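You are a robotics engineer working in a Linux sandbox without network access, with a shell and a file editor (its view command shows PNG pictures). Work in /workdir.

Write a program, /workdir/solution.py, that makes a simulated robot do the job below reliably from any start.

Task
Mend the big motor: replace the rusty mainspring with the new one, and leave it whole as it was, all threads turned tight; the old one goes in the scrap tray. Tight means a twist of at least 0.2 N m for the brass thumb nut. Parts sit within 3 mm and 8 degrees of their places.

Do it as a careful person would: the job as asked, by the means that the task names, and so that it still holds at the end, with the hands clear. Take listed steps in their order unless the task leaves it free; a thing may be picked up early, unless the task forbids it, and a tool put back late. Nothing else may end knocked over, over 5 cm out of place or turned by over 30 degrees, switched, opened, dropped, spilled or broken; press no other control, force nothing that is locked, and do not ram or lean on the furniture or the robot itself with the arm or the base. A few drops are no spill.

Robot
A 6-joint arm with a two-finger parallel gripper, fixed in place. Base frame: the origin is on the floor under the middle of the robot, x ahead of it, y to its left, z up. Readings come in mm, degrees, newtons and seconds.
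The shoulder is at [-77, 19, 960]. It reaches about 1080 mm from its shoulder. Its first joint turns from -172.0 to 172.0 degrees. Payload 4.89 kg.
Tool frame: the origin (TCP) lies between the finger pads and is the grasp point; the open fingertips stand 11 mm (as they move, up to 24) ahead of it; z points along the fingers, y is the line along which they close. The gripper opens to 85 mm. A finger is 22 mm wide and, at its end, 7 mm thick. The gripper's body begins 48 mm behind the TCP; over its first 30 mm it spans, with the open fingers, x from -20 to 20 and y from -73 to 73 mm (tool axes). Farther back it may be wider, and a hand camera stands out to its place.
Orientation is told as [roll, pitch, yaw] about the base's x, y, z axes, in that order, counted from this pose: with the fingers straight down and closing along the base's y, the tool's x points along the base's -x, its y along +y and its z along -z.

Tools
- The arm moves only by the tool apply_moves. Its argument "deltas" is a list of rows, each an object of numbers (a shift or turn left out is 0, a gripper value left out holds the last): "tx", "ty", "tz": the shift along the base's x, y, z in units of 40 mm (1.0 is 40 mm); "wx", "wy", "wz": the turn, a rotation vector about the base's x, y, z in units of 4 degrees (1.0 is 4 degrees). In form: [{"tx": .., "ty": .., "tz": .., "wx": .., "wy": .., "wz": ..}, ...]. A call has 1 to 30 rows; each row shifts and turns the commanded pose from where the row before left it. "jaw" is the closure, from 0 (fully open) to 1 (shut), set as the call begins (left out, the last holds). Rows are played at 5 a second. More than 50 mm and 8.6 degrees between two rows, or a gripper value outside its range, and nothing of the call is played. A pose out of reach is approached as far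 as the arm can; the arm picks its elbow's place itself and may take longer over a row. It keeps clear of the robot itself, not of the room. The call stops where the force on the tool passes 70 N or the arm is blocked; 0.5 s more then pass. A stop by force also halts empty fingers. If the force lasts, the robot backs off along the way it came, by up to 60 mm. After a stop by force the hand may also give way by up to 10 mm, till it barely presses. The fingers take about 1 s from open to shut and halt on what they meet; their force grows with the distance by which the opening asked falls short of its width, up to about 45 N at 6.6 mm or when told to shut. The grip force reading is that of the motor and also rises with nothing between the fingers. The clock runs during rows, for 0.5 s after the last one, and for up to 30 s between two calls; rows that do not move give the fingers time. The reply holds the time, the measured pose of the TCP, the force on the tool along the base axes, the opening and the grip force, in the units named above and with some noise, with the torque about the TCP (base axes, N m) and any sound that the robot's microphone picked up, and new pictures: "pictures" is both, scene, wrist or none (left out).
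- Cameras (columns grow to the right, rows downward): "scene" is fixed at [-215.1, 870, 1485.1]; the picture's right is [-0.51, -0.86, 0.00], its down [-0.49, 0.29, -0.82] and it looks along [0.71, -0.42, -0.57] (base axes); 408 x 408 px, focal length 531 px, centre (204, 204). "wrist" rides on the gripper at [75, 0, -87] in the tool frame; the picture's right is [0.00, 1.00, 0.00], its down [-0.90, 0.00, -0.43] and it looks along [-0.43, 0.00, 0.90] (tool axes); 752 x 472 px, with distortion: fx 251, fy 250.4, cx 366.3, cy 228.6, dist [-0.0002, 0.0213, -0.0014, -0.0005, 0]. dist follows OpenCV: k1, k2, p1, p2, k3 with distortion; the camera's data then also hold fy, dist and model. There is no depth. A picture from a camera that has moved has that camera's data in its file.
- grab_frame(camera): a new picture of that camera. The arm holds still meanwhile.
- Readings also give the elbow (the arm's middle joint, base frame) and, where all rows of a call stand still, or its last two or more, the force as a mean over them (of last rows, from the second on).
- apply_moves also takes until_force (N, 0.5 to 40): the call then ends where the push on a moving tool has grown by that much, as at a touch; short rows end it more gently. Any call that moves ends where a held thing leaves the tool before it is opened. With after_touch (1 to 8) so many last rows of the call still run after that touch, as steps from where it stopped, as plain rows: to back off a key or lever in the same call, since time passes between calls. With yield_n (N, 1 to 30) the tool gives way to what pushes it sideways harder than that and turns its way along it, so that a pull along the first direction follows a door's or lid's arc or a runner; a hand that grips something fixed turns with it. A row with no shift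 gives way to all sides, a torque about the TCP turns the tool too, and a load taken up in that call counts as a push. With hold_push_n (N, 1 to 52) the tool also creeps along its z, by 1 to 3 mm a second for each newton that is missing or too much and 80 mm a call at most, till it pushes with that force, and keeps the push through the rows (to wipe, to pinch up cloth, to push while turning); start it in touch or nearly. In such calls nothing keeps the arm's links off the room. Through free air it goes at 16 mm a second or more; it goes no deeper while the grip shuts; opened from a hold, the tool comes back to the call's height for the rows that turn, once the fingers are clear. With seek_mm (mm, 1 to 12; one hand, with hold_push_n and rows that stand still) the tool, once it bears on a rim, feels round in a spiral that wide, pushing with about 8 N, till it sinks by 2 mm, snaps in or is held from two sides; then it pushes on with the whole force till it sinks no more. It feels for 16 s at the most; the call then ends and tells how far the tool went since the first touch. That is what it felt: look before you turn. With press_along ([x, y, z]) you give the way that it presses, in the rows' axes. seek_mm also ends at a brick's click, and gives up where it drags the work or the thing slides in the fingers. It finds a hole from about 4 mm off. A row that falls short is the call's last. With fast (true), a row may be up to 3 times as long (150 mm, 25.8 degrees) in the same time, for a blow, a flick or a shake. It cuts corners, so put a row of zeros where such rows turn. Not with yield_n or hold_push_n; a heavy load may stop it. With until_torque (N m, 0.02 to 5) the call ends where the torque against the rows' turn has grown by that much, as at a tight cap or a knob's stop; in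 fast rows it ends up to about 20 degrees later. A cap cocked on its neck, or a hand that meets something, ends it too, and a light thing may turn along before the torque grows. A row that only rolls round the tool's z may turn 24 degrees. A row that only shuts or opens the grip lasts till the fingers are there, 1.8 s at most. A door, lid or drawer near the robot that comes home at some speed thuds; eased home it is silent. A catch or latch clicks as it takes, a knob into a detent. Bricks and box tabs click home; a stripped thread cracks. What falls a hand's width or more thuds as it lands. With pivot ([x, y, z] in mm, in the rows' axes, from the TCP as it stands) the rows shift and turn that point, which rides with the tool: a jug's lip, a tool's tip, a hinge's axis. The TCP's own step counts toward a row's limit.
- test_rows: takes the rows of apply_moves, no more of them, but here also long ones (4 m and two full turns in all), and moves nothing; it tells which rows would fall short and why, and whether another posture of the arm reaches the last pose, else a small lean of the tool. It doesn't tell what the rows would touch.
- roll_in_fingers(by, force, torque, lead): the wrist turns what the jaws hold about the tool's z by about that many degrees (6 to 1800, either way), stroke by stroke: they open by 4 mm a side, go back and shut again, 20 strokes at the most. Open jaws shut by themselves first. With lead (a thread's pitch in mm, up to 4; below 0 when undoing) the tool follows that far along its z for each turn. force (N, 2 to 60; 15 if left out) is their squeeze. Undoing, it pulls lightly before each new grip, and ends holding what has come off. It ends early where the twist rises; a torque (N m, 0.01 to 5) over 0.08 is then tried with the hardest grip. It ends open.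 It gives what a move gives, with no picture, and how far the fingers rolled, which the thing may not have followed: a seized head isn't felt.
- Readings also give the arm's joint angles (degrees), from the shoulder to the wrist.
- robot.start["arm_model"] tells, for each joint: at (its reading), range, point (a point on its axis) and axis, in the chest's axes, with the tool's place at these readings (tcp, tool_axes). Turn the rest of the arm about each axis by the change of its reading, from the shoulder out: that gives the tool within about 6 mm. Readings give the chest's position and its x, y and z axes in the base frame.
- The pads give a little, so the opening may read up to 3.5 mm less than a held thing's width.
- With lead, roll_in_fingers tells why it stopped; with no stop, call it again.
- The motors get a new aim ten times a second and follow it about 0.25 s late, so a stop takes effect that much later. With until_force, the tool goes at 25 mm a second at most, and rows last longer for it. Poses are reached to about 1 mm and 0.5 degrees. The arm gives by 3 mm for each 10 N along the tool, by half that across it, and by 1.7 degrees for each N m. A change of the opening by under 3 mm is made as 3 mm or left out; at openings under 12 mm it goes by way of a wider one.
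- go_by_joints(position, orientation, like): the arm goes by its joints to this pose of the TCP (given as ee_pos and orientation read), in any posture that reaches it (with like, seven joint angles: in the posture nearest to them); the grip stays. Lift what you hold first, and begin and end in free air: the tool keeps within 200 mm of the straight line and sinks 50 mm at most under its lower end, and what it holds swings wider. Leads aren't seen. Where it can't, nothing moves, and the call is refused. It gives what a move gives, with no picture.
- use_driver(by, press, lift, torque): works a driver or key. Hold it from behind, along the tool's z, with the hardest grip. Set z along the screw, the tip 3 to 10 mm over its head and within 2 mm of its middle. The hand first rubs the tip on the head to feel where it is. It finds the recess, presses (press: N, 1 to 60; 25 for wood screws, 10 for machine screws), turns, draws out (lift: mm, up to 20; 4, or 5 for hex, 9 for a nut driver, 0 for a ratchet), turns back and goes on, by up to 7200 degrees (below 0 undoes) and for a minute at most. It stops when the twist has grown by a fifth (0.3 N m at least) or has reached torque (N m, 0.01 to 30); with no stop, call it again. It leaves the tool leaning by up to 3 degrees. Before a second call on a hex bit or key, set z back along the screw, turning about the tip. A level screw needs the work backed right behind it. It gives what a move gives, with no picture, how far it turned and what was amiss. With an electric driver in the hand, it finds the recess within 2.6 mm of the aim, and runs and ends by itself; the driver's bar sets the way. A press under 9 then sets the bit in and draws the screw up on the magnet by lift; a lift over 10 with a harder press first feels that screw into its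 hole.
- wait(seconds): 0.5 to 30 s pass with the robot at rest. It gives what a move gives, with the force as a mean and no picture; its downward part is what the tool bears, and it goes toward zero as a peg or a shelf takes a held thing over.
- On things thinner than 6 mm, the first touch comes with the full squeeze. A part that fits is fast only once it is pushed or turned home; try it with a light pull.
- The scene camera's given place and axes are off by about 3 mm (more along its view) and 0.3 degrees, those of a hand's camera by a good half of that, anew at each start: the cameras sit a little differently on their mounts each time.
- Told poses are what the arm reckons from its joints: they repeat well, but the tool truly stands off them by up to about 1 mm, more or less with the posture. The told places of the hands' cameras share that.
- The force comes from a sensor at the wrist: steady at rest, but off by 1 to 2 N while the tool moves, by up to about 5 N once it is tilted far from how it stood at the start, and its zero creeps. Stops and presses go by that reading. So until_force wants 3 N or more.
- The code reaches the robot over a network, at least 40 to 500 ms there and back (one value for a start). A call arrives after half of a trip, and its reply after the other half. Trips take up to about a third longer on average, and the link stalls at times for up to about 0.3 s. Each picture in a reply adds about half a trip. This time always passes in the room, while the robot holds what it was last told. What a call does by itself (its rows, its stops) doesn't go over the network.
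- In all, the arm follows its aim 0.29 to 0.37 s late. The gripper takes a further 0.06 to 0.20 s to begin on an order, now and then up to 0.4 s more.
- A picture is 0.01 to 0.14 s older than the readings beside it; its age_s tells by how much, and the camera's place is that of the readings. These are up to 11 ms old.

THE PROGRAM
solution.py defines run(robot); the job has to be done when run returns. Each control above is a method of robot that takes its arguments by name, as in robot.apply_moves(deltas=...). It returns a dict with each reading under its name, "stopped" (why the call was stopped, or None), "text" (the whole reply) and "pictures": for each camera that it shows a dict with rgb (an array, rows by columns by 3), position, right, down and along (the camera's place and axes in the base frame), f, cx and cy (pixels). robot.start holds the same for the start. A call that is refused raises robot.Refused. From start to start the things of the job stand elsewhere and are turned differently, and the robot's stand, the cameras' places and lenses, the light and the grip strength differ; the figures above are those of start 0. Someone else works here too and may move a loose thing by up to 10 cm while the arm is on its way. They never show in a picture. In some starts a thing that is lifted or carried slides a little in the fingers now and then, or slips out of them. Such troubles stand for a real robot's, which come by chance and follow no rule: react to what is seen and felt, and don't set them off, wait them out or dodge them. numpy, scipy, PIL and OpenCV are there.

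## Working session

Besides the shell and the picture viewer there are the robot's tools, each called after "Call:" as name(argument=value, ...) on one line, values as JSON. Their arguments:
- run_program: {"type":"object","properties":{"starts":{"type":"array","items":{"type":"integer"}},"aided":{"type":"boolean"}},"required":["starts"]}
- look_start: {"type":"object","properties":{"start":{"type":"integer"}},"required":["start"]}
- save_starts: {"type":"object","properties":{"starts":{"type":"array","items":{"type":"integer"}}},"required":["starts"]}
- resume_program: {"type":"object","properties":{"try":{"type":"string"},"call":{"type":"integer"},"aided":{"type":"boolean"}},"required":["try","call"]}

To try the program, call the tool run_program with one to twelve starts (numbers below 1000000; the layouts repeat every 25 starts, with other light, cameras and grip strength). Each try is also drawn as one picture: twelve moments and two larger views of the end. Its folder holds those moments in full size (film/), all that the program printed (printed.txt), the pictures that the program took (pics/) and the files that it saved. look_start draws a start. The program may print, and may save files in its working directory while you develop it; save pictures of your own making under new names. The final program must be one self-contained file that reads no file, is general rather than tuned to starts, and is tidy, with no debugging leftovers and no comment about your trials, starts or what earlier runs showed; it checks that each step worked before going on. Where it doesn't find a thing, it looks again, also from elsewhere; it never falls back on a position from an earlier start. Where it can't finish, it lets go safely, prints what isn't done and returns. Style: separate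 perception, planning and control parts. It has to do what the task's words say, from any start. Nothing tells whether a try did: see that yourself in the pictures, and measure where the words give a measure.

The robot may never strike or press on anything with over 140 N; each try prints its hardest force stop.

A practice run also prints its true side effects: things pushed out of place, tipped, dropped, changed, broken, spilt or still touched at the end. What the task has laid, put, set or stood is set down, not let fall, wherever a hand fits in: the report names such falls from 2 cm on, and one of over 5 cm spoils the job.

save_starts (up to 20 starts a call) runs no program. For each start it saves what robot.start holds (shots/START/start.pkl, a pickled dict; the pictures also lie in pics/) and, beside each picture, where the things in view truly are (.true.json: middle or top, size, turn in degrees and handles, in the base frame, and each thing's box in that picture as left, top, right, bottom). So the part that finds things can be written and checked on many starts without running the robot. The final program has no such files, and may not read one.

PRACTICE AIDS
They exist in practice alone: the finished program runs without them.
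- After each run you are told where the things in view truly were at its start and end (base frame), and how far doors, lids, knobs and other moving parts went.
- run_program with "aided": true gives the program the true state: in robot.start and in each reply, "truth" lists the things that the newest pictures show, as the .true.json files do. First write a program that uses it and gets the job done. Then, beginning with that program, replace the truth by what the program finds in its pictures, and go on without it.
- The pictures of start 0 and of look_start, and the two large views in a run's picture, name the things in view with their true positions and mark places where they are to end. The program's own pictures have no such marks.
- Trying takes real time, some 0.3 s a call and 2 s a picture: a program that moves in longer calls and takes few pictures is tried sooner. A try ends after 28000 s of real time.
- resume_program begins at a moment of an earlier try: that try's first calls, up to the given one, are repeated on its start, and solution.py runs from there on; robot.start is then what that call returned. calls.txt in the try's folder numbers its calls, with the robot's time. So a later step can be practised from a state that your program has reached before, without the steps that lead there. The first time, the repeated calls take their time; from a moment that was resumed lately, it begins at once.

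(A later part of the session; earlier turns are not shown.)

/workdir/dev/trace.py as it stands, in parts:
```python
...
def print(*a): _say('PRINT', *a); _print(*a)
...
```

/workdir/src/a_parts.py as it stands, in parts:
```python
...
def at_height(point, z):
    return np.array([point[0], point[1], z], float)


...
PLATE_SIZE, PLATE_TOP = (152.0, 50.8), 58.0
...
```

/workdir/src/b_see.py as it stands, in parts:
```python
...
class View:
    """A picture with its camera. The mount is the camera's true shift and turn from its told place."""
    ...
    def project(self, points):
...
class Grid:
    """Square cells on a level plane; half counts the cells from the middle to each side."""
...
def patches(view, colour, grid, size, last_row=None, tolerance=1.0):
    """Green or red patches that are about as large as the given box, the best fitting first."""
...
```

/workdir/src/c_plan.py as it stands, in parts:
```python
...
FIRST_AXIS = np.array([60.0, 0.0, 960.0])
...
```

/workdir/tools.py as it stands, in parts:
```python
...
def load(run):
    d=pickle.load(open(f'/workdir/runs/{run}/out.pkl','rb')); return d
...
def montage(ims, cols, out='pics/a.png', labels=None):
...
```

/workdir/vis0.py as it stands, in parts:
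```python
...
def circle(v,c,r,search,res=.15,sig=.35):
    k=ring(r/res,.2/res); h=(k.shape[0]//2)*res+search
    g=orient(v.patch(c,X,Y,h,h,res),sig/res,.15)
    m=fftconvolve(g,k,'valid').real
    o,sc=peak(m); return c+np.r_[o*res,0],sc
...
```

```bash
cd /workdir && cat dev/trace.py tools.py && awk '$1>=290 && $1<=345' runs/017_start12/trace.txt | cut -c1-200 | head -150
```

```text
import sys, traceback
_LOG = []; _REC = [None]
def _f(x):
    if isinstance(x, Place): return '(%.1f %.1f %.1f y%.2f)' % (*x.foot, wrap(x.yaw))
    if isinstance(x, Pose): return '[%.1f %.1f %.1f y%.1f l%.0f]' % (*x.position, wrap(x.yaw), x.lean)
    if isinstance(x, Part): return x.name
    if isinstance(x, (float, np.floating)): return '%.2f' % x
    if isinstance(x, np.ndarray): return str(x.round(1).tolist())
    if isinstance(x, (tuple, list)): return '(' + ' '.join(map(_f, x)) + ')'
    if isinstance(x, (Job, Arm, View, Hold)) or callable(x): return ''
    return str(x)
def _say(*a):
    r = _REC[0]; _LOG.append('%4d %5.0fs ' % (len(r.log) - 1, r.log[-1][2].get('t', 0)) + ' '.join(map(str, a)))
def _wrap(owner, name, enter=False, after=None):
    fn = owner[name] if isinstance(owner, dict) else getattr(owner, name)
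    def w(*a, **k):
        if enter: _say('>', name, _f(a))
        r = fn(*a, **k)
        if after: after(r, *a, **k)
        elif not enter: _say(' ', name, _f(a), '->', _f(r))
        return r
    if isinstance(owner, dict): owner[name] = w
    else: setattr(owner, name, w)
_SIGHTS = []
_wrap(Bench, 'update', after=lambda r, b, v: _say('  survey'))
_TRUE = {'winding knob': 'black winding knob', 'first thumb nut': 'brass thumb nut', 'second thumb nut': 'brass thumb nut', 'top plate': 'green top plate', 'train wheel': 'brass train wheel'}
def _truth(part, foot):
    t = [x for x in _REC[0].log[-1][2].get('truth', []) if x['name'] == _TRUE.get(part.name, part.name) and 'centre' in x]
    if not t: return ''
    x = min(t, key=lambda x: flat(np.array(x['centre']) - foot))
    return 'TRUE d=%s tilt %s yaw %s' % (_f(np.array(x['centre']) - foot - UP * part.height / 2), x['tilt'], x['yaw'])
def _sight(r, view, part, guess, search, **k):
    p, s = match(view, part.edges, r or guess, 1.5 if r else search, cell=0.25 if r or part is not PLATE else .6)
    _SIGHTS.append((len(_REC[0].log) - 1, part.name, guess.foot, guess.yaw, search, r and r.foot, s))
    _say('   sight', part.name, 'score %.2f' % s, 'moved ' + _f(r.foot - guess.foot) + ' yaw %.2f' % wrap(r.yaw - guess.yaw) if r else 'NONE', _truth(part, (r or guess).foot))
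for n in ('take_off', 'scrap', 'put_on', 'park', 'recover', 'find', 'screw_down'):
    if hasattr(Job, n): _wrap(Job, n, True)
for n in ('feel_top', 'measure_hold', 'lower_onto'): _wrap(Job, n)
for n in ('sight_motor', 'fit_mount', 'sight_tray', 'choose_spot', 'choose_grasp', 'choose_scrap_spot'): _wrap(globals(), n)
_wrap(globals(), 'sight_part', after=_sight)
_wrap(Job, 'track_motor', after=lambda r, j: _say('  motor', _f(j.motor)))
_wrap(Arm, 'feel', after=lambda r, a, *x, **k: (r or a.hold) and _say('    feel', _f(x), r, _f(a.position), 'foot ' + _f(a.held_place) if a.hold else '', 'w', a.opening))
_wrap(Arm, 'roll', after=lambda r, a, *x, **k: _say('    roll', a.reply.get('fingers rolled'), r, _f(a.position), a.reply['orientation'], a.opening))
_TW = []
_wrap(Arm, 'twist', after=lambda r, a, *x: _TW.append(r))
_wrap(Job, 'tighten', after=lambda r, j, *n: (_say('    twists', _TW[:]), _TW.clear()))
_play = Arm.play
def _play2(self, *a, **k):
    try: return _play(self, *a, **k)
    finally:
        for l in self.reply['text'].split('\n'):
            if l.startswith(('heard', 'out of reach')) or (l.startswith('stopped') and 'as was asked' not in l): _say('    !', l[:130])
Arm.play = _play2
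_run = run
_print = print
def print(*a): _say('PRINT', *a); _print(*a)
_JOBS = []
_wrap(Job, '__init__', after=lambda r, j, *a: _JOBS.append(j))
def run(robot):
    rec = _REC[0] = Rec(robot)
    try: _run(rec)
    except Exception: print(traceback.format_exc())
    open('trace.txt', 'w').write('\n'.join(_LOG) + '\n')
    j = _JOBS[-1]
    rec.save(sights=_SIGHTS, mount=j.arm.mount, foot=j.motor and j.motor.foot, yaw=j.motor and j.motor.yaw)
import pickle, glob, sys, numpy as np, cv2
src=''.join(open(f).read() for f in sorted(glob.glob('/workdir/src/[a-e]_*.py')))
exec(src)
def load(run):
    d=pickle.load(open(f'/workdir/runs/{run}/out.pkl','rb')); return d
def view(d,i):
    r0=d['log'][0][2]; p0=r0['pictures']['wrist']; r=d['log'][i][2]; p=r['pictures']['wrist']
    off=(p0['position']-np.array(r0['ee_pos']))@View(p0).told_axes
    return View({**p,'position':np.array(r['ee_pos'])+View(p).told_axes@off}, d['mount'])
def montage(ims, cols, out='pics/a.png', labels=None):
    h=max(i.shape[0] for i in ims); w=max(i.shape[1] for i in ims)
    rows=(len(ims)+cols-1)//cols; M=np.zeros((rows*h,cols*w,3),np.uint8)
    for k,i in enumerate(ims):
        i=np.clip(i,0,255).astype(np.uint8).copy()
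        if i.ndim==2: i=cv2.cvtColor(i,cv2.COLOR_GRAY2RGB)
        if labels: cv2.putText(i,str(labels[k]),(3,13),0,0.45,(255,255,255),1)
        M[k//cols*h:k//cols*h+i.shape[0],k%cols*w:k%cols*w+i.shape[1]]=i
    cv2.imwrite('/workdir/'+out,M[...,::-1])
def aligned(v, place, z, half=(110,70), cell=0.35):
    a=np.arange(-half[0],half[0],cell); b=np.arange(-half[1],half[1],cell)
    P=place.foot+z*UP+a[None,:,None]*heading(place.yaw)+b[::-1,None,None]*heading(place.yaw+90)
    px=v.project(P).astype(np.float32)
    return cv2.remap(v.rgb,px[...,0],px[...,1],cv2.INTER_CUBIC)
def calls(run, word):
    return [int(l.split()[0]) for l in open(f'/workdir/runs/{run}/trace.txt') if word in l and l[:4].strip().isdigit()]
 293   958s     feel ([-0.0, -0.0, -10.0] 4.00 1.00) True [524.6, 741.7, 837.7]  w 9.5
 294   960s   feel_top ( ratchet wheel) -> 0.20
 294   960s > put_on ( top plate)
 296   962s   motor (541.9 724.1 760.6 y-44.88)
 296   962s > find ( top plate)
 298   968s    sight top plate score 0.88 moved [0.1, 0.0, 0.0] yaw -0.04 TRUE d=[-1.3, 1.3, -0.6] tilt 0 yaw -45.0
 298   968s   choose_grasp (top plate (570.3 540.7 760.6 y-44.99) (541.9 724.1 760.6 y-44.88) ) -> [570.3 540.7 782.0 y135.0 l0]
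 302   978s    sight top plate score 0.41 moved [-0.2, -4.7, 0.0] yaw -0.25 TRUE d=[-45.1, 46.1, -0.6] tilt 0 yaw -45.0
 302   978s PRINT the top plate is no longer where it was; trying again
 302   978s > recover ()
 303   984s > put_on ( top plate)
 305   987s   motor (541.6 724.1 760.6 y-44.98)
 305   987s > find ( top plate)
 307   993s    sight top plate score 0.51 moved [-8.9, 4.2, 0.0] yaw -0.06 TRUE d=[-36.4, 37.1, -0.6] tilt 0 yaw -45.0
 307   993s   choose_grasp (top plate (561.4 544.9 760.6 y-45.05) (541.6 724.1 760.6 y-44.98) ) -> [561.4 544.9 782.0 y134.9 l0]
 310  1002s    sight top plate score 0.49 moved [-0.1, 0.5, 0.0] yaw 0.09 TRUE d=[-36.3, 36.6, -0.6] tilt 0 yaw -45.0
 313  1008s    sight top plate score 0.46 moved [-0.2, -0.3, 0.0] yaw -0.02 TRUE d=[-36.1, 36.9, -0.6] tilt 0 yaw -45.0
 315  1014s    sight top plate score 0.45 moved [0.2, -0.1, 0.0] yaw 0.35 TRUE d=[-36.6, 36.5, -0.8] tilt 0 yaw -45.0
 315  1014s   measure_hold () -> 0.21
 319  1025s    sight top plate score 0.36 moved [0.2, -0.5, 0.0] yaw -0.28 TRUE d=[-37.0, 36.5, -0.5] tilt 0 yaw -45.0
 319  1025s   measure_hold () -> 0.54
 325  1035s     feel ([-0.0, -0.0, -9.0] 5.00 2.00) True [541.1, 725.0, 848.0] foot (541.5 724.5 826.5 y-44.83) w 50.7
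 332  1043s     feel ([-0.0, -0.0, -29.2] 5.00 2.00) True [541.4, 725.1, 847.9] foot (541.9 724.7 826.4 y-45.33) w 50.7
 339  1051s     feel ([-0.0, -0.0, -28.1] 5.00 2.00) True [541.0, 725.4, 848.3] foot (541.4 724.9 826.8 y-44.43) w 50.7
```

```bash
cd /workdir && grep -v "feel (" runs/017_start12/trace.txt | awk '$1>=345 && $1<=1000' | cut -c1-200 | head -120
```

```text
 442  1170s PRINT the top plate does not go onto its post; trying again
 442  1170s > recover ()
 442  1170s > park ()
 442  1170s   choose_spot ( (541.6 724.1 760.6 y-44.98)  ) -> (570.0 540.3 760.6 y-44.98)
 447  1182s   lower_onto ( (570.0 540.3 760.6 y-44.98)) -> -0.15
 449  1185s > put_on ( top plate)
 452  1191s   motor (541.8 723.9 760.6 y-44.99)
 452  1191s > find ( top plate)
 454  1196s    sight top plate score 0.58 moved [-9.0, 9.1, 0.0] yaw 0.05 TRUE d=[-27.6, 28.2, -0.6] tilt 0 yaw -45.0
 454  1196s   choose_grasp (top plate (561.6 549.8 760.6 y-44.93) (541.8 723.9 760.6 y-44.99) ) -> [561.6 549.8 782.0 y135.1 l0]
 457  1206s    sight top plate score 0.56 moved [-0.5, 0.2, 0.0] yaw -0.12 TRUE d=[-27.1, 28.0, -0.6] tilt 0 yaw -45.0
 460  1212s    sight top plate score 0.52 moved [0.1, -0.1, 0.0] yaw 0.08 TRUE d=[-27.2, 28.1, -0.6] tilt 0 yaw -45.0
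 462  1218s    sight top plate score 0.51 moved [-0.0, 0.1, 0.0] yaw 0.14 TRUE d=[-28.1, 28.1, -0.4] tilt 0 yaw -45.0
 462  1218s   measure_hold () -> 0.14
 466  1228s    sight top plate score 0.41 moved [0.3, -0.1, 0.0] yaw 0.25 TRUE d=[-28.2, 27.6, -0.6] tilt 0 yaw -45.0
 466  1228s   measure_hold () -> 0.32
 591  1376s PRINT the top plate does not go onto its post; trying again
 591  1376s > recover ()
 591  1376s > park ()
 591  1376s   choose_spot ( (541.8 723.9 760.6 y-44.99)  ) -> (570.1 540.1 760.6 y-44.99)
 596  1388s   lower_onto ( (570.1 540.1 760.6 y-44.99)) -> 0.25
 598  1391s > put_on ( top plate)
 601  1397s   motor (539.7 724.9 760.6 y-44.29)
 601  1397s > find ( top plate)
 603  1402s    sight top plate score 0.63 moved [-8.7, 8.8, 0.0] yaw -0.48 TRUE d=[-18.6, 19.5, -0.6] tilt 0 yaw -45.0
 603  1402s   choose_grasp (top plate (561.6 548.5 760.6 y134.52) (539.7 724.9 760.6 y-44.29) ) -> [561.6 548.5 782.0 y-45.5 l0]
 606  1417s    sight top plate score 0.62 moved [-0.1, 0.2, 0.0] yaw 0.11 TRUE d=[-18.4, 19.2, -0.6] tilt 0 yaw -45.0
 613  1428s    sight top plate score 0.60 moved [-0.1, 0.1, 0.0] yaw -0.06 TRUE d=[-18.3, 19.1, -0.6] tilt 0 yaw -45.0
 615  1433s    sight top plate score 0.58 moved [-0.2, -0.0, 0.0] yaw -0.14 TRUE d=[-18.3, 18.6, -1.3] tilt 0 yaw -45.0
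 615  1433s   measure_hold () -> 0.18
 619  1447s    sight top plate score 0.32 moved [0.3, -0.2, 0.0] yaw 0.00 TRUE d=[17.1, -16.2, -1.3] tilt 0 yaw 136.0
 619  1447s   measure_hold () -> 0.31
 742  1593s PRINT the top plate does not go onto its post; trying again
 742  1593s > recover ()
 742  1593s > park ()
 742  1593s   choose_spot ( (539.7 724.9 760.6 y-44.29)  ) -> (570.3 541.4 760.6 y-44.29)
 747  1604s   lower_onto ( (570.3 541.4 760.6 y-44.29)) -> 1.16
 749  1608s > put_on ( top plate)
 752  1614s   motor (539.9 724.7 760.6 y-44.31)
 752  1614s > find ( top plate)
 754  1619s    sight top plate score 0.66 moved [8.8, -8.8, 0.0] yaw -0.00 TRUE d=[8.7, -7.2, -0.6] tilt 0 yaw 136.0
 754  1619s   choose_grasp (top plate (579.3 532.2 760.6 y-44.29) (539.9 724.7 760.6 y-44.31) ) -> [579.3 532.2 782.0 y135.7 l0]
 757  1628s    sight top plate score 0.66 moved [-0.3, 0.4, 0.0] yaw 0.02 TRUE d=[9.0, -7.6, -0.6] tilt 0 yaw 136.0
 760  1634s    sight top plate score 0.64 moved [0.2, -0.0, 0.0] yaw -0.01 TRUE d=[8.8, -7.6, -0.6] tilt 0 yaw 136.0
 762  1640s    sight top plate score 0.61 moved [0.2, -0.1, 0.0] yaw -0.12 TRUE d=[8.0, -7.4, -0.7] tilt 0 yaw 136.0
 762  1640s   measure_hold () -> 0.20
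 766  1651s    sight top plate score 0.46 moved [-0.0, 0.0, 0.0] yaw 0.02 TRUE d=[8.1, -7.5, -1.0] tilt 0 yaw 136.0
 766  1651s   measure_hold () -> 0.00
 887  1794s PRINT the top plate does not go onto its post; trying again
 887  1794s > recover ()
 887  1794s > park ()
 887  1794s   choose_spot ( (539.9 724.7 760.6 y-44.31)  ) -> (570.3 541.2 760.6 y-44.31)
 892  1806s   lower_onto ( (570.3 541.2 760.6 y-44.31)) -> 0.36
 894  1810s > put_on ( top plate)
 897  1815s   motor (539.7 724.8 760.6 y-44.30)
 897  1815s > find ( top plate)
 899  1821s    sight top plate score 0.89 moved [9.1, -9.3, 0.0] yaw -0.19 TRUE d=[-1.3, 0.9, -0.6] tilt 0 yaw 136.0
 899  1821s   choose_grasp (top plate (580.3 532.1 760.6 y135.49) (539.7 724.8 760.6 y-44.30) ) -> [580.3 532.1 782.0 y-44.5 l0]
 905  1838s    sight top plate score 0.87 moved [-0.1, 0.2, 0.0] yaw 0.05 TRUE d=[-1.2, 0.7, -0.6] tilt 0 yaw 136.0
 908  1845s    sight top plate score 0.84 moved [0.1, -0.2, 0.0] yaw -0.01 TRUE d=[-1.3, 0.9, -0.6] tilt 0 yaw 136.0
 910  1851s    sight top plate score 0.84 moved [-0.5, 0.5, 0.0] yaw 0.02 TRUE d=[-0.2, 1.4, -0.8] tilt 0 yaw 136.0
 910  1851s   measure_hold () -> 0.67
 914  1865s    sight top plate score 0.56 moved [0.3, -0.2, 0.0] yaw -0.04 TRUE d=[-1.7, 1.2, -0.7] tilt 0 yaw -44.0
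 914  1865s   measure_hold () -> 0.36
 934  1898s   feel_top ( top plate) -> 0.10
 934  1898s > put_on ( second thumb nut)
 936  1901s   motor (539.8 724.7 760.6 y-44.15)
 936  1901s > find ( second thumb nut)
 938  1906s    sight second thumb nut score 0.72 moved [0.0, -0.0, 0.0] yaw 0.00 TRUE d=[-1.4, 0.8, -1.0] tilt 0 yaw 74.0
 938  1906s   choose_grasp (second thumb nut (606.4 589.2 760.6 y-44.86) (539.8 724.7 760.6 y-44.15) ) -> [606.4 589.2 785.7 y135.9 l0]
 942  1914s    sight second thumb nut score 0.74 moved [-0.3, 0.5, 0.0] yaw 0.00 TRUE d=[-1.1, 0.3, -1.0] tilt 0 yaw 74.0
 949  1922s    sight second thumb nut score 0.73 moved [-0.1, 0.0, 0.0] yaw 0.00 TRUE d=[-1.0, 0.3, -1.0] tilt 0 yaw 74.0
 951  1925s    sight second thumb nut score 0.68 moved [0.0, 0.0, 0.0] yaw 0.00 TRUE d=[-1.0, 0.3, -0.0] tilt 1 yaw 74.0
 951  1925s   measure_hold () -> 0.05
 955  1932s    sight second thumb nut score 0.55 moved [0.1, -0.2, 0.0] yaw 0.00 TRUE d=[-0.8, 0.5, 0.1] tilt 1 yaw 74.0
 955  1932s   measure_hold () -> 0.18
 961  1939s > screw_down ( second thumb nut)
 962  2006s     roll 1080.0  [584.7, 680.2, 846.5] [0.5, -0.8, -43.6] 37.5
 964  2081s     roll 1080.0  [585.0, 680.0, 843.5] [-0.4, 0.6, -44.7] 37.5
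 966  2102s     roll 22.0 the twist at the wrist rose to the torque asked for [584.7, 680.3, 842.6] [-0.1, 0.2, 96.8] 36.7
 987  2128s     twists [0.06, 0.05, 0.06, 0.16, 0.11, 0.03, 0.19, 0.26, 0.36, 0.37, 0.42, 0.44, 0.06]
 993  2139s   feel_top ( second thumb nut) -> 0.30
 993  2139s > put_on ( first thumb nut)
 995  2142s   motor (539.5 724.7 760.6 y-44.54)
 995  2142s > find ( first thumb nut)
 997  2147s    sight first thumb nut score 0.75 moved [0.0, -0.2, 0.0] yaw 0.00 TRUE d=[-1.8, 0.5, -1.0] tilt 0 yaw -84.0
 997  2147s   choose_grasp (first thumb nut (365.8 829.5 760.6 y-45.03) (539.5 724.7 760.6 y-44.54) ) -> [365.8 829.5 785.7 y135.5 l0]
```

```bash
cd /workdir && cat > t5.py <<'E'
from tools import *
d=load('017_start12')
ims=[];lab=[]
for i in (298,302,307,310,313,315,319):
    r=d['log'][i][2]
    if 'wrist' in r.get('pictures',{}):
        ims.append(cv2.resize(r['pictures']['wrist']['rgb'],None,fx=0.7,fy=0.7)); lab.append(i)
montage(ims,3,labels=lab)
E
python t5.py
```

```text
(no output)
```

```bash
cd /workdir && awk '$1>=145 && $1<=262' runs/017_start14/trace.txt | cut -c1-200; cat runs/017_start14/printed.txt; ls runs/017_start14 runs/017_start14/film
```

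```text
 147   732s    sight ratchet wheel score 0.69 moved [-0.4, -0.7, 0.0] yaw 0.00 TRUE d=[0.2, 1.3, -0.3] tilt 0 yaw -46.0
 147   732s > take_off ( train wheel)
 149   736s   motor (611.4 511.9 760.5 y-45.07)
 153   748s     feel ([-0.0, -0.0, -10.0] 4.00 1.00) True [620.6, 503.6, 837.3]  w 9.6
 154   750s   feel_top ( train wheel) -> -0.10
 163   768s     ! stopped in row 13: the held thing left the tool; the commanded pose is now the measured one
 163   768s PRINT the train wheel slipped out of the fingers; trying again
 163   768s > recover ()
 164   770s > take_off ( train wheel)
 166   774s   motor (611.3 511.8 760.5 y-45.03)
 170   786s     feel ([-0.0, -0.0, -10.0] 4.00 1.00) True [620.1, 502.8, 837.4]  w 8.3
 171   788s   feel_top ( train wheel) -> 0.00
 176   803s     feel ([0.0, 0.0, 72.4] 12.00 3.00) False [620.1, 502.8, 896.9] foot (619.8 503.1 848.9 y-45.00) w 14.1
 176   803s > park ()
 176   803s   choose_spot ( (611.3 511.8 760.5 y-45.03)  ) -> (731.6 561.2 760.5 y-45.03)
 179   811s     feel ([-0.0, -0.0, -37.0] 4.00 4.00) False [731.6, 561.9, 816.0] foot (731.8 561.9 768.0 y-45.00) w 14.1
 180   815s     feel ([-0.0, -0.0, -18.0] 4.00 1.00) True [731.6, 562.1, 807.9] foot (731.8 562.1 759.9 y-45.00) w 14.1
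 180   815s   lower_onto ( (731.6 561.2 760.5 y-45.03)) -> -0.59
 182   820s > find ( train wheel)
 185   825s    sight train wheel score 0.74 moved [0.4, -0.6, 0.0] yaw 0.00 TRUE d=[-0.2, 1.5, -0.3] tilt 0 yaw -45.0
 185   825s > scrap ( rusty mainspring)
 187   831s   sight_tray ( [815.9, 299.4, 760.5]) -> (818.9 295.6 760.5 y135.00)
 189   835s   sight_tray ( [818.9, 295.6, 760.5] 0.15) -> (819.3 296.0 760.5 y135.00)
 191   841s   motor (611.4 511.6 760.5 y-45.07)
 195   854s     feel ([-0.0, -0.0, -10.0] 4.00 1.00) True [594.3, 528.8, 818.0]  w 8.3
 196   856s   feel_top ( rusty mainspring) -> 0.10
 203   876s     feel ([0.0, 0.0, 72.1] 12.00 3.00) False [594.1, 528.9, 873.7] foot (594.2 529.0 849.0 y-45.30) w 51.8
 203   876s   choose_scrap_spot ( (819.3 296.0 760.5 y135.00)) -> ( (819.3 296.0 764.5 y-135.00))
 206   885s     feel ([-0.0, -0.0, -37.0] 4.00 4.00) False [819.0, 296.0, 797.1] foot (819.1 295.9 772.4 y-134.90) w 51.8
 207   889s     feel ([-0.0, -0.0, -18.0] 4.00 1.00) True [818.8, 296.0, 789.0] foot (818.8 295.9 764.3 y-134.90) w 51.8
 207   889s   lower_onto ( (819.3 296.0 764.5 y-135.00)) -> -0.20
 209   893s > find ( rusty mainspring)
 212   901s    sight rusty mainspring score 0.61 moved [0.3, -0.4, 0.0] yaw 0.00 TRUE d=[-0.2, 1.5, -0.6] tilt 0 yaw -135.0
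 214   908s   sight_tray ( [819.3, 296.0, 760.5]) -> (818.9 295.6 760.5 y135.00)
 216   911s   sight_tray ( [818.9, 295.6, 760.5] 0.15) -> (819.3 296.0 760.5 y135.00)
 216   911s > put_on ( new mainspring)
 218   918s   motor (611.3 511.6 760.5 y-45.08)
 218   918s > find ( new mainspring)
 220   924s    sight new mainspring score 0.94 moved [0.2, -0.2, 0.0] yaw 0.00 TRUE d=[0.3, 1.4, -0.6] tilt 0 yaw -119.0
 220   924s   choose_grasp (new mainspring (668.7 346.6 760.5 y0.00) (611.3 511.6 760.5 y-45.08) ) -> [668.7 346.6 785.2 y134.9 l0]
 223   932s    sight new mainspring score 0.92 moved [0.1, 0.0, 0.0] yaw 0.00 TRUE d=[0.2, 1.4, -0.6] tilt 0 yaw -119.0
 225   935s    sight new mainspring score 0.86 moved [0.2, -0.1, 0.0] yaw 0.00 TRUE d=[0.1, 1.5, -0.6] tilt 0 yaw -119.0
 227   939s    sight new mainspring score 0.81 moved [0.0, -0.2, 0.0] yaw 0.00 TRUE d=[-0.2, 1.5, -0.7] tilt 0 yaw -119.0
 227   939s   measure_hold () -> 0.16
 229   943s     ! stopped in row 5: the held thing left the tool; the commanded pose is now the measured one
 229   943s PRINT the new mainspring slipped out of the fingers; trying again
 229   943s > recover ()
 230   945s > put_on ( new mainspring)
 232   950s   motor (611.1 511.6 760.5 y-45.07)
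 232   950s > find ( new mainspring)
 234   956s    sight new mainspring score 0.94 moved [-0.1, -0.4, 0.0] yaw 0.00 TRUE d=[0.1, 0.6, -0.6] tilt 0 yaw -119.0
 234   956s   choose_grasp (new mainspring (668.9 346.4 760.5 y-44.90) (611.1 511.6 760.5 y-45.07) ) -> [668.9 346.4 785.2 y134.9 l0]
 237   964s    sight new mainspring score 0.91 moved [-0.2, 0.2, 0.0] yaw 0.00 TRUE d=[0.4, 0.4, -0.6] tilt 0 yaw -119.0
 239   968s    sight new mainspring score 0.84 moved [0.6, -0.4, 0.0] yaw 0.00 TRUE d=[-0.3, 0.8, -0.6] tilt 0 yaw -119.0
 241   971s    sight new mainspring score 0.80 moved [0.4, -0.5, 0.0] yaw 0.00 TRUE d=[0.1, 0.7, 0.1] tilt 0 yaw -119.0
 241   971s   measure_hold () -> 0.60
 245   981s    sight new mainspring score 0.79 moved [0.0, -0.0, 0.0] yaw 0.00 TRUE d=[0.1, 0.2, -0.1] tilt 0 yaw -119.0
 245   981s   measure_hold () -> 0.05
 251   996s     feel ([-0.0, -0.0, -69.3] 5.00 2.00) True [594.4, 529.7, 800.5] foot (594.7 529.3 775.8 y-44.90) w 50.6
 258  1013s     feel ([-0.0, -0.0, -10.0] 4.00 1.00) True [594.5, 529.0, 817.9]  w 9.3
 259  1015s   feel_top ( new mainspring) -> 0.00
 259  1015s > put_on ( train wheel)
 261  1019s   motor (611.2 511.6 760.5 y-45.02)
 261  1019s > find ( train wheel)
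the train wheel slipped out of the fingers; trying again
the new mainspring slipped out of the fingers; trying again
The motor is mended.
runs/017_start14:
calls.txt
film
film.png
out.pkl
pics
printed.txt
solution.py
trace.txt

runs/017_start14/film:
00_0s.png
01_21s.png
02_61s.png
03_88s.png
04_127s.png
05_285s.png
06_598s.png
07_740s.png
08_1017s.png
09_1254s.png
10_1725s.png
11_1835s.png
```

```bash
cd /workdir && grep -h "sight top plate" runs/017_start{1,5,6,7,8,10,13,14,15}/trace.txt | awk '{printf "%s ", $7} NR%6==0{print ""}'; grep -h "sight top plate" runs/017_start1/trace.txt
```

```text
0.86 0.86 0.84 0.81 0.80 0.61 
0.80 0.82 0.75 0.72 0.67 0.53 
0.85 0.85 0.85 0.82 0.80 0.60 
0.87 0.87 0.86 0.82 0.80 0.53 
0.83 0.82 0.82 0.80 0.77 0.58 
0.83 0.82 0.80 0.79 0.75 0.57 
0.83 0.83 0.82 0.81 0.77 0.55 
0.85 0.85 0.84 0.82 0.80 0.58 
0.78 0.78 0.78 0.73 0.70 0.51 
 130   649s    sight top plate score 0.86 moved [-0.1, 0.1, 0.0] yaw -0.07 TRUE d=[-0.0, 0.7, -0.5] tilt 0 yaw -45.0
 298  1015s    sight top plate score 0.86 moved [0.1, 0.0, 0.0] yaw 0.00 TRUE d=[-0.1, 0.6, -0.5] tilt 0 yaw -45.0
 301  1024s    sight top plate score 0.84 moved [-0.2, 0.3, 0.0] yaw 0.00 TRUE d=[0.0, 0.4, -0.5] tilt 0 yaw -45.0
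 303  1030s    sight top plate score 0.81 moved [-0.0, -0.2, 0.0] yaw 0.03 TRUE d=[0.0, 0.6, -0.5] tilt 0 yaw -45.0
 305  1035s    sight top plate score 0.80 moved [-0.2, 0.0, 0.0] yaw -0.00 TRUE d=[0.2, 0.6, -0.4] tilt 0 yaw -45.0
 309  1047s    sight top plate score 0.61 moved [0.0, 0.1, 0.0] yaw 0.01 TRUE d=[-0.0, 0.1, -0.7] tilt 0 yaw -45.0
```

```bash
cd /workdir && cat > t5.py <<'E'
from tools import *
d=load('017_start14')
for i in list(range(160,166))+list(range(226,232)):
    n,kw,r=d['log'][i]
    print(i,n,{k:(v if k!='deltas' else len(v)) for k,v in kw.items()},r['t'],r['ee_pos'],r['gripper_width'],r['grasp_force'],r['force'])
    if r['stopped']: print('   ',r['text'][:900])
E
python t5.py
```

```text
160 apply_moves {'deltas': 2} 761.1 [619.7, 503.5, 823.8] 31.7 0.0 [0.5, 0.9, 0.1]
161 apply_moves {'deltas': 2} 762.6 [620.8, 503.1, 824.7] 31.7 0.0 [0.6, 0.3, 0.2]
162 apply_moves {'deltas': 3, 'jaw': 1.0} 765.0 [620.8, 503.1, 824.8] 14.1 40.1 [0.7, 0.2, 0.3]
163 apply_moves {'deltas': 24, 'until_force': 12.0} 768.4 [620.6, 503.0, 861.8] 0.0 31.8 [0.4, 0.7, -0.3]
    t: 768.4
ee_pos: [620.6, 503.0, 861.8]
orientation: [-0.1, 0.0, 135.0]
force: [0.4, 0.7, -0.3]
moment: [-0.08, 0.05, -0.01]
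gripper_width: 0.0
grasp_force: 31.8
joint angles: [31.6, 42.5, 0.0, 73.1, 115.8, 90.0, -103.4]
elbow: [301.1, 156.9, 1273.0]
joints allow a turn about the tool's z of: [270.0, -70.0]
chest position: [-0.2, 0.1, 959.9]
chest axes: [[1.0, 0.0, 0.0], [0.0, 1.0, 0.0], [0.0, 0.0, 1.0]]
stopped in row 13: the held thing left the tool; the commanded pose is now the measured one
164 apply_moves {'deltas': 5} 770.5 [620.7, 502.6, 882.3] 0.0 31.8 [0.3, 0.8, -0.1]
165 apply_moves {'deltas': 5, 'jaw': 0.0} 772.7 [582.8, 540.8, 900.5] 85.1 0.1 [-0.1, 0.6, 0.2]
226 apply_moves {'deltas': 3, 'jaw': 1.0} 937.5 [669.2, 346.7, 785.3] 50.6 39.0 [0.2, 0.0, 0.4]
227 apply_moves {'deltas': 1, 'pictures': 'wrist'} 938.8 [669.2, 346.7, 785.3] 50.6 38.9 [0.1, 0.0, 0.3]
228 apply_moves {'deltas': 6} 941.4 [668.7, 346.9, 796.9] 50.6 38.7 [0.2, 0.2, -0.8]
229 apply_moves {'deltas': 7} 943.3 [668.7, 346.9, 863.9] 25.0 0.8 [0.2, -0.2, -0.2]
    t: 943.3
ee_pos: [668.7, 346.9, 863.9]
orientation: [-0.4, 0.2, 135.1]
force: [0.2, -0.2, -0.2]
moment: [0.04, 0.03, 0.0]
gripper_width: 25.0
grasp_force: 0.8
joint angles: [18.6, 35.8, 0.0, 84.8, 121.0, 90.0, -116.5]
elbow: [292.8, 85.9, 1304.9]
joints allow a turn about the tool's z of: [290.0, -50.0]
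chest position: [-0.1, 0.1, 959.9]
chest axes: [[1.0, 0.0, -0.0001], [0.0, 1.0, 0.0], [0.0001, 0.0, 1.0]]
stopped in row 5: the held thing left the tool; the commanded pose is now the measured one
230 apply_moves {'deltas': 5} 945.4 [668.8, 346.8, 882.7] 0.0 25.9 [0.3, 0.2, -0.1]
231 apply_moves {'deltas': 10, 'jaw': 0.0} 948.6 [582.7, 540.0, 899.8] 85.1 0.1 [0.8, 0.2, 0.6]
```

```bash
cd /workdir && head -30 runs/017_start8/trace.txt | cut -c1-220; cat > t5.py <<'E'
from tools import *
d=load('017_start8')
for i in list(range(0,12)):
    n,kw,r=d['log'][i]
    print(i,n,{k:(v if k!='deltas' else len(v)) for k,v in kw.items()},r.get('t'),r.get('ee_pos'),r.get('orientation'),r.get('joint angles'))
E
python t5.py; awk '$1>=210 && $1<=262' runs/017_start8/trace.txt | cut -c1-200
```

```text
   3     3s     ! out of reach, approached as far as the arm can: row 1 (row 1: the arm would meet the robot's body; short by 27.0 mm and 7.0 degree
   4     4s     ! out of reach, approached as far as the arm can: row 1 (row 1: the arm would meet the robot's body; short by 13.0 mm and 4.0 degree
   5     5s     ! out of reach, approached as far as the arm can: row 1 (row 1: the arm would meet the robot's body; short by 13.0 mm and 4.0 degree
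   5     5s PRINT the arm did not get where it was sent; trying again
   5     5s > recover ()
   9    13s   sight_motor ( (648.1 623.1 760.0 y135.00)) -> (646.5 617.3 760.0 y-44.92)
  19    36s   fit_mount ((     ) (646.5 617.3 760.0 y-44.92)) -> ([0.4, 0.8, 0.4, -0.0, 0.1, 0.0] (646.7 618.9 759.1 y-45.05))
  24    48s     feel ([-0.0, -0.0, -24.0] 4.00 1.00) True [670.0, 595.1, 842.0]  w 8.4
  25    50s   feel_top ( top plate) -> 1.37
  29    59s   survey
  29    59s   sight_tray ( [646.7, 618.9, 760.5] 0.20) -> None
  31    64s   survey
  31    64s   sight_tray ( [646.7, 618.9, 760.5] 0.20) -> (744.0 431.5 760.5 y132.27)
  33    68s   survey
  33    68s   sight_tray ( [646.7, 618.9, 760.5] 0.20) -> (741.3 434.2 760.5 y132.27)
  33    68s > find ( new mainspring)
  35    71s   survey
  35    71s   sight_tray ( [646.7, 618.9, 760.5] 0.20) -> (741.7 434.7 760.5 y132.27)
  37    75s    sight new mainspring score 0.95 moved [-0.1, 0.2, 0.0] yaw 0.00 TRUE d=[1.0, 0.2, -0.6] tilt 0 yaw 133.0
  37    75s > take_off ( winding knob)
  39    80s   motor (646.4 618.9 760.5 y-45.09)
  43    89s     feel ([-0.0, -0.0, -10.0] 4.00 1.00) True [628.4, 635.8, 865.2]  w 9.2
  44    90s   feel_top ( winding knob) -> 0.00
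  53   103s     ! heard: pop
  53   103s     feel ([0.0, 0.0, 25.5] 30.00 3.00) False [629.2, 636.2, 874.0] foot (629.2 636.1 848.2 y-45.40) w 30.0
  53   103s > park ()
  53   103s   choose_spot ( (646.4 618.9 760.5 y-45.09)  ) -> (519.2 689.8 760.5 y-45.09)
  56   110s     feel ([-0.0, -0.0, -37.0] 4.00 4.00) False [519.4, 689.8, 794.0] foot (519.4 689.9 768.2 y-44.90) w 30.0
  57   113s     feel ([-0.0, -0.0, -18.0] 4.00 1.00) True [519.3, 689.7, 786.5] foot (519.3 689.8 760.7 y-44.90) w 30.0
  57   113s   lower_onto ( (519.2 689.8 760.5 y-45.09)) -> 0.29
0 start {} 0.0 [154.7, 542.3, 1023.0] [0.0, 0.0, 0.0] [66.0, 8.0, 0.0, 99.1, 107.2, 90.0, 66.0]
1 grab_frame {'camera': 'scene'} None None None None
2 apply_moves {'deltas': 30, 'jaw': 0.0} 2.3 [109.5, 382.9, 1026.6] [-0.2, -0.1, 44.6] [62.5, -15.9, 0.0, 120.7, 104.8, 90.2, 17.9]
3 apply_moves {'deltas': 6, 'jaw': 0.0} 3.2 [109.4, 383.1, 1026.5] [-0.2, 0.0, 44.5] [62.5, -15.8, 0.0, 120.7, 104.7, 90.2, 18.0]
4 apply_moves {'deltas': 30, 'jaw': 0.0} 4.2 [109.4, 383.1, 1026.5] [-0.2, 0.0, 44.5] [62.5, -15.8, 0.0, 120.7, 104.7, 90.2, 18.0]
5 apply_moves {'deltas': 30, 'jaw': 0.0} 5.1 [109.5, 383.2, 1026.5] [-0.2, 0.0, 44.5] [62.5, -15.8, 0.0, 120.7, 104.7, 90.2, 18.0]
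6 grab_frame {'camera': 'scene'} None None None None
7 apply_moves {'deltas': 20, 'jaw': 0.0} 10.0 [636.5, 611.8, 1040.3] [0.5, 0.0, 47.1] [37.4, 54.3, 0.0, 24.8, 79.0, 89.5, -9.7]
8 apply_moves {'deltas': 7} 12.1 [655.1, 630.5, 929.9] [-0.2, 0.1, 46.6] [37.8, 59.3, 0.0, 31.4, 90.6, 90.2, -8.8]
9 apply_moves {'deltas': 1, 'pictures': 'wrist'} 13.1 [655.1, 630.4, 930.1] [-0.2, 0.1, 46.6] [37.8, 59.3, 0.0, 31.4, 90.6, 90.2, -8.8]
10 apply_moves {'deltas': 17} 18.1 [653.9, 607.9, 877.5] [-0.1, 0.1, -52.5] [36.6, 56.6, 0.0, 44.3, 100.7, 89.9, 89.1]
11 apply_moves {'deltas': 1, 'pictures': 'wrist'} 19.0 [653.9, 608.0, 877.5] [-0.1, 0.1, -52.5] [36.6, 56.6, 0.0, 44.3, 100.7, 89.9, 89.1]
 210   817s    sight rusty mainspring score 0.67 moved [0.1, 0.1, 0.0] yaw 0.00 TRUE d=[0.1, -0.0, -0.6] tilt 0 yaw -138.0
 212   822s   sight_tray ( [743.6, 431.5, 760.5]) -> (743.2 431.3 760.5 y132.27)
 214   825s   sight_tray ( [743.2, 431.3, 760.5] 0.15) -> (743.3 431.7 760.5 y132.34)
 214   825s > put_on ( new mainspring)
 216   830s   motor (646.4 618.9 760.5 y-45.04)
 216   830s > find ( new mainspring)
 218   837s    sight new mainspring score 0.95 moved [0.2, 0.1, 0.0] yaw 0.00 TRUE d=[0.8, 0.0, -0.6] tilt 0 yaw 133.0
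 218   837s   choose_grasp (new mainspring (829.2 528.0 760.5 y0.00) (646.4 618.9 760.5 y-45.04) ) -> [827.9 526.7 786.5 y45.0 l8]
 221   844s    sight new mainspring score 0.08 NONE TRUE d=[33.8, -71.0, -0.6] tilt 0 yaw 133.0
 221   844s PRINT the new mainspring is no longer where it was; trying again
 221   844s > recover ()
 222   846s > put_on ( new mainspring)
 224   851s   motor (646.3 618.8 760.5 y-45.05)
 224   851s > find ( new mainspring)
 226   858s    sight new mainspring score 0.11 NONE TRUE d=[33.8, -71.0, -0.6] tilt 0 yaw 133.0
 228   861s   survey
 228   861s   sight_tray ( [646.3, 618.8, 760.5] 0.20) -> (743.9 432.7 760.5 y132.40)
 230   864s    sight new mainspring score 0.96 moved [-0.3, 0.2, 0.0] yaw 0.00 TRUE d=[0.6, -0.0, -0.6] tilt 0 yaw 133.0
 230   864s   choose_grasp (new mainspring (862.4 457.0 760.5 y0.00) (646.3 618.8 760.5 y-45.05) ) -> [862.0 455.3 786.5 y75.0 l8]
 233   872s    sight new mainspring score 0.93 moved [0.1, 0.1, 0.0] yaw 0.00 TRUE d=[0.5, -0.1, -0.6] tilt 0 yaw 133.0
 238   878s    sight new mainspring score 0.91 moved [-0.1, -0.0, 0.0] yaw 0.00 TRUE d=[0.5, -0.1, -0.6] tilt 0 yaw 133.0
 240   881s    sight new mainspring score 0.90 moved [-0.1, -0.7, 0.0] yaw 0.00 TRUE d=[0.6, 0.4, -1.1] tilt 0 yaw 133.0
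 240   881s   measure_hold () -> 0.73
 241   883s > park ()
 241   883s   choose_spot ( (646.3 618.8 760.5 y-45.05)  ) -> (837.0 342.8 760.5 y-45.05)
 245   893s     feel ([-0.0, -0.0, -37.0] 4.00 4.00) False [837.6, 341.5, 794.0] foot (836.9 342.4 767.9 y-45.23) w 52.0
 246   896s     feel ([-0.0, -0.0, -18.0] 4.00 1.00) True [837.6, 341.8, 786.9] foot (836.9 342.7 760.8 y-45.21) w 52.0
 246   896s   lower_onto ( (837.0 342.8 760.5 y-45.05)) -> 0.36
 248   900s > find ( new mainspring)
 251   904s    sight new mainspring score 0.94 moved [-0.1, -0.0, 0.0] yaw 0.00 TRUE d=[0.2, 0.4, -0.6] tilt 0 yaw -167.0
 251   904s   choose_grasp (new mainspring (836.8 342.6 760.5 y-45.05) (646.3 618.8 760.5 y-45.05) ) -> [836.8 342.6 785.2 y135.0 l0]
 254   910s    sight new mainspring score 0.91 moved [-0.3, 0.3, 0.0] yaw 0.00 TRUE d=[0.5, 0.0, -0.6] tilt 0 yaw -167.0
 256   913s    sight new mainspring score 0.90 moved [0.0, -0.2, 0.0] yaw 0.00 TRUE d=[0.5, 0.3, -0.6] tilt 0 yaw -167.0
 258   916s    sight new mainspring score 0.86 moved [0.1, -0.3, 0.0] yaw 0.00 TRUE d=[0.1, -0.1, -0.7] tilt 0 yaw -167.0
 258   916s   measure_hold () -> 0.28
 262   926s    sight new mainspring score 0.78 moved [0.2, -0.0, 0.0] yaw 0.00 TRUE d=[0.7, 0.2, -0.4] tilt 0 yaw -168.0
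 262   926s   measure_hold () -> 0.16
```

```bash
cd /workdir && cat > t5.py <<'E'
from tools import *
d=load('017_start8')
grid = Grid(at_height(FIRST_AXIS, 760 + PLATE_TOP), 420, 2.5)
ims=[]
for i in (1,6):
    v=View(d['log'][i][2]['pictures']['scene'])
    ps=patches(v,'green',grid,PLATE_SIZE); print([(p.foot.round(),round(p.yaw)) for p in ps], v.origin)
    im=v.rgb.copy()
    for p in ps: cv2.circle(im,tuple(v.project(p.foot).astype(int)),12,(255,0,0),1)
    ims.append(cv2.resize(im,None,fx=1.5,fy=1.5))
montage(ims,2)
for s in range(25):
    st=pickle.load(open(f'shots/{s}/start.pkl','rb'))
    v=View(st['pictures']['scene'])
    ps=patches(v,'green',grid,PLATE_SIZE); print(s,np.round(st['ee_pos']),[(p.foot[:2].round().tolist(),round(p.yaw)) for p in ps])
E
python t5.py
```

```text
[(array([-100., -343.,  818.]), 23), (array([648., 623., 818.]), 135), (array([-353., -547.,  818.]), 49), (array([1075., -595.,  818.]), 125)] [ 607.7 1113.6 1524.9]
[(array([648., 623., 818.]), 135), (array([ -94., -335.,  818.]), 17), (array([1075., -595.,  818.]), 124)] [ 607.7 1113.6 1524.9]
0 [   2.  560. 1096.] [([569.0, 695.0], 137)]
1 [  52.  518. 1085.] [([549.0, 722.0], 135), ([-482.0, -153.0], 12)]
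2 [ 557.  311. 1116.] [([653.0, 623.0], 136), ([-683.0, -744.0], 129), ([-306.0, -126.0], 36)]
3 [ 220.  471. 1034.] [([608.0, 659.0], 136), ([634.0, 386.0], 7), ([1076.0, 920.0], 9)]
4 [ 311.  417. 1118.] [([557.0, 547.0], 141)]
5 [ 223.  468. 1076.] [([463.0, 655.0], 143)]
6 [ 167.  461. 1058.] [([605.0, 569.0], 133), ([1033.0, 893.0], 135)]
7 [ 560.   27. 1086.] [([617.0, 654.0], 135)]
8 [ 155.  542. 1023.] [([648.0, 623.0], 135), ([-102.0, -340.0], 21), ([1075.0, -595.0], 125), ([-353.0, -546.0], 49)]
9 [  -2.  443. 1111.] [([499.0, 686.0], 135), ([1056.0, 396.0], 61), ([951.0, 1005.0], 137)]
10 [ 283.  395. 1055.] [([608.0, 579.0], 135), ([1046.0, 912.0], 135)]
11 [ 206.  522. 1116.] [([609.0, 642.0], 137)]
12 [ 548.  213. 1104.] [([527.0, 716.0], 135)]
13 [ 637.   22. 1035.] [([542.0, 651.0], 135)]
14 [ 553.  -88. 1092.] [([610.0, 506.0], 135)]
15 [ 376.  501. 1068.] [([611.0, 648.0], 133)]
16 [ 393.  274. 1119.] [([643.0, 614.0], 138)]
17 [ 462.  334. 1091.] [([646.0, 544.0], 135)]
18 [ 252.  539. 1095.] [([546.0, 665.0], 135), ([1071.0, -970.0], 90), ([961.0, -507.0], 106), ([634.0, -923.0], 45)]
19 [ 203.  419. 1034.] [([543.0, 574.0], 135)]
20 [ 490.  204. 1109.] [([576.0, 620.0], 135)]
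21 [ 201.  594. 1045.] [([644.0, 543.0], 135), ([1063.0, 843.0], 92)]
22 [ 556.   67. 1062.] [([613.0, 578.0], 135)]
23 [ 560.    9. 1035.] [([597.0, 585.0], 137), ([1035.0, 860.0], 108)]
24 [ 510.  356. 1073.] [([549.0, 586.0], 135)]
```

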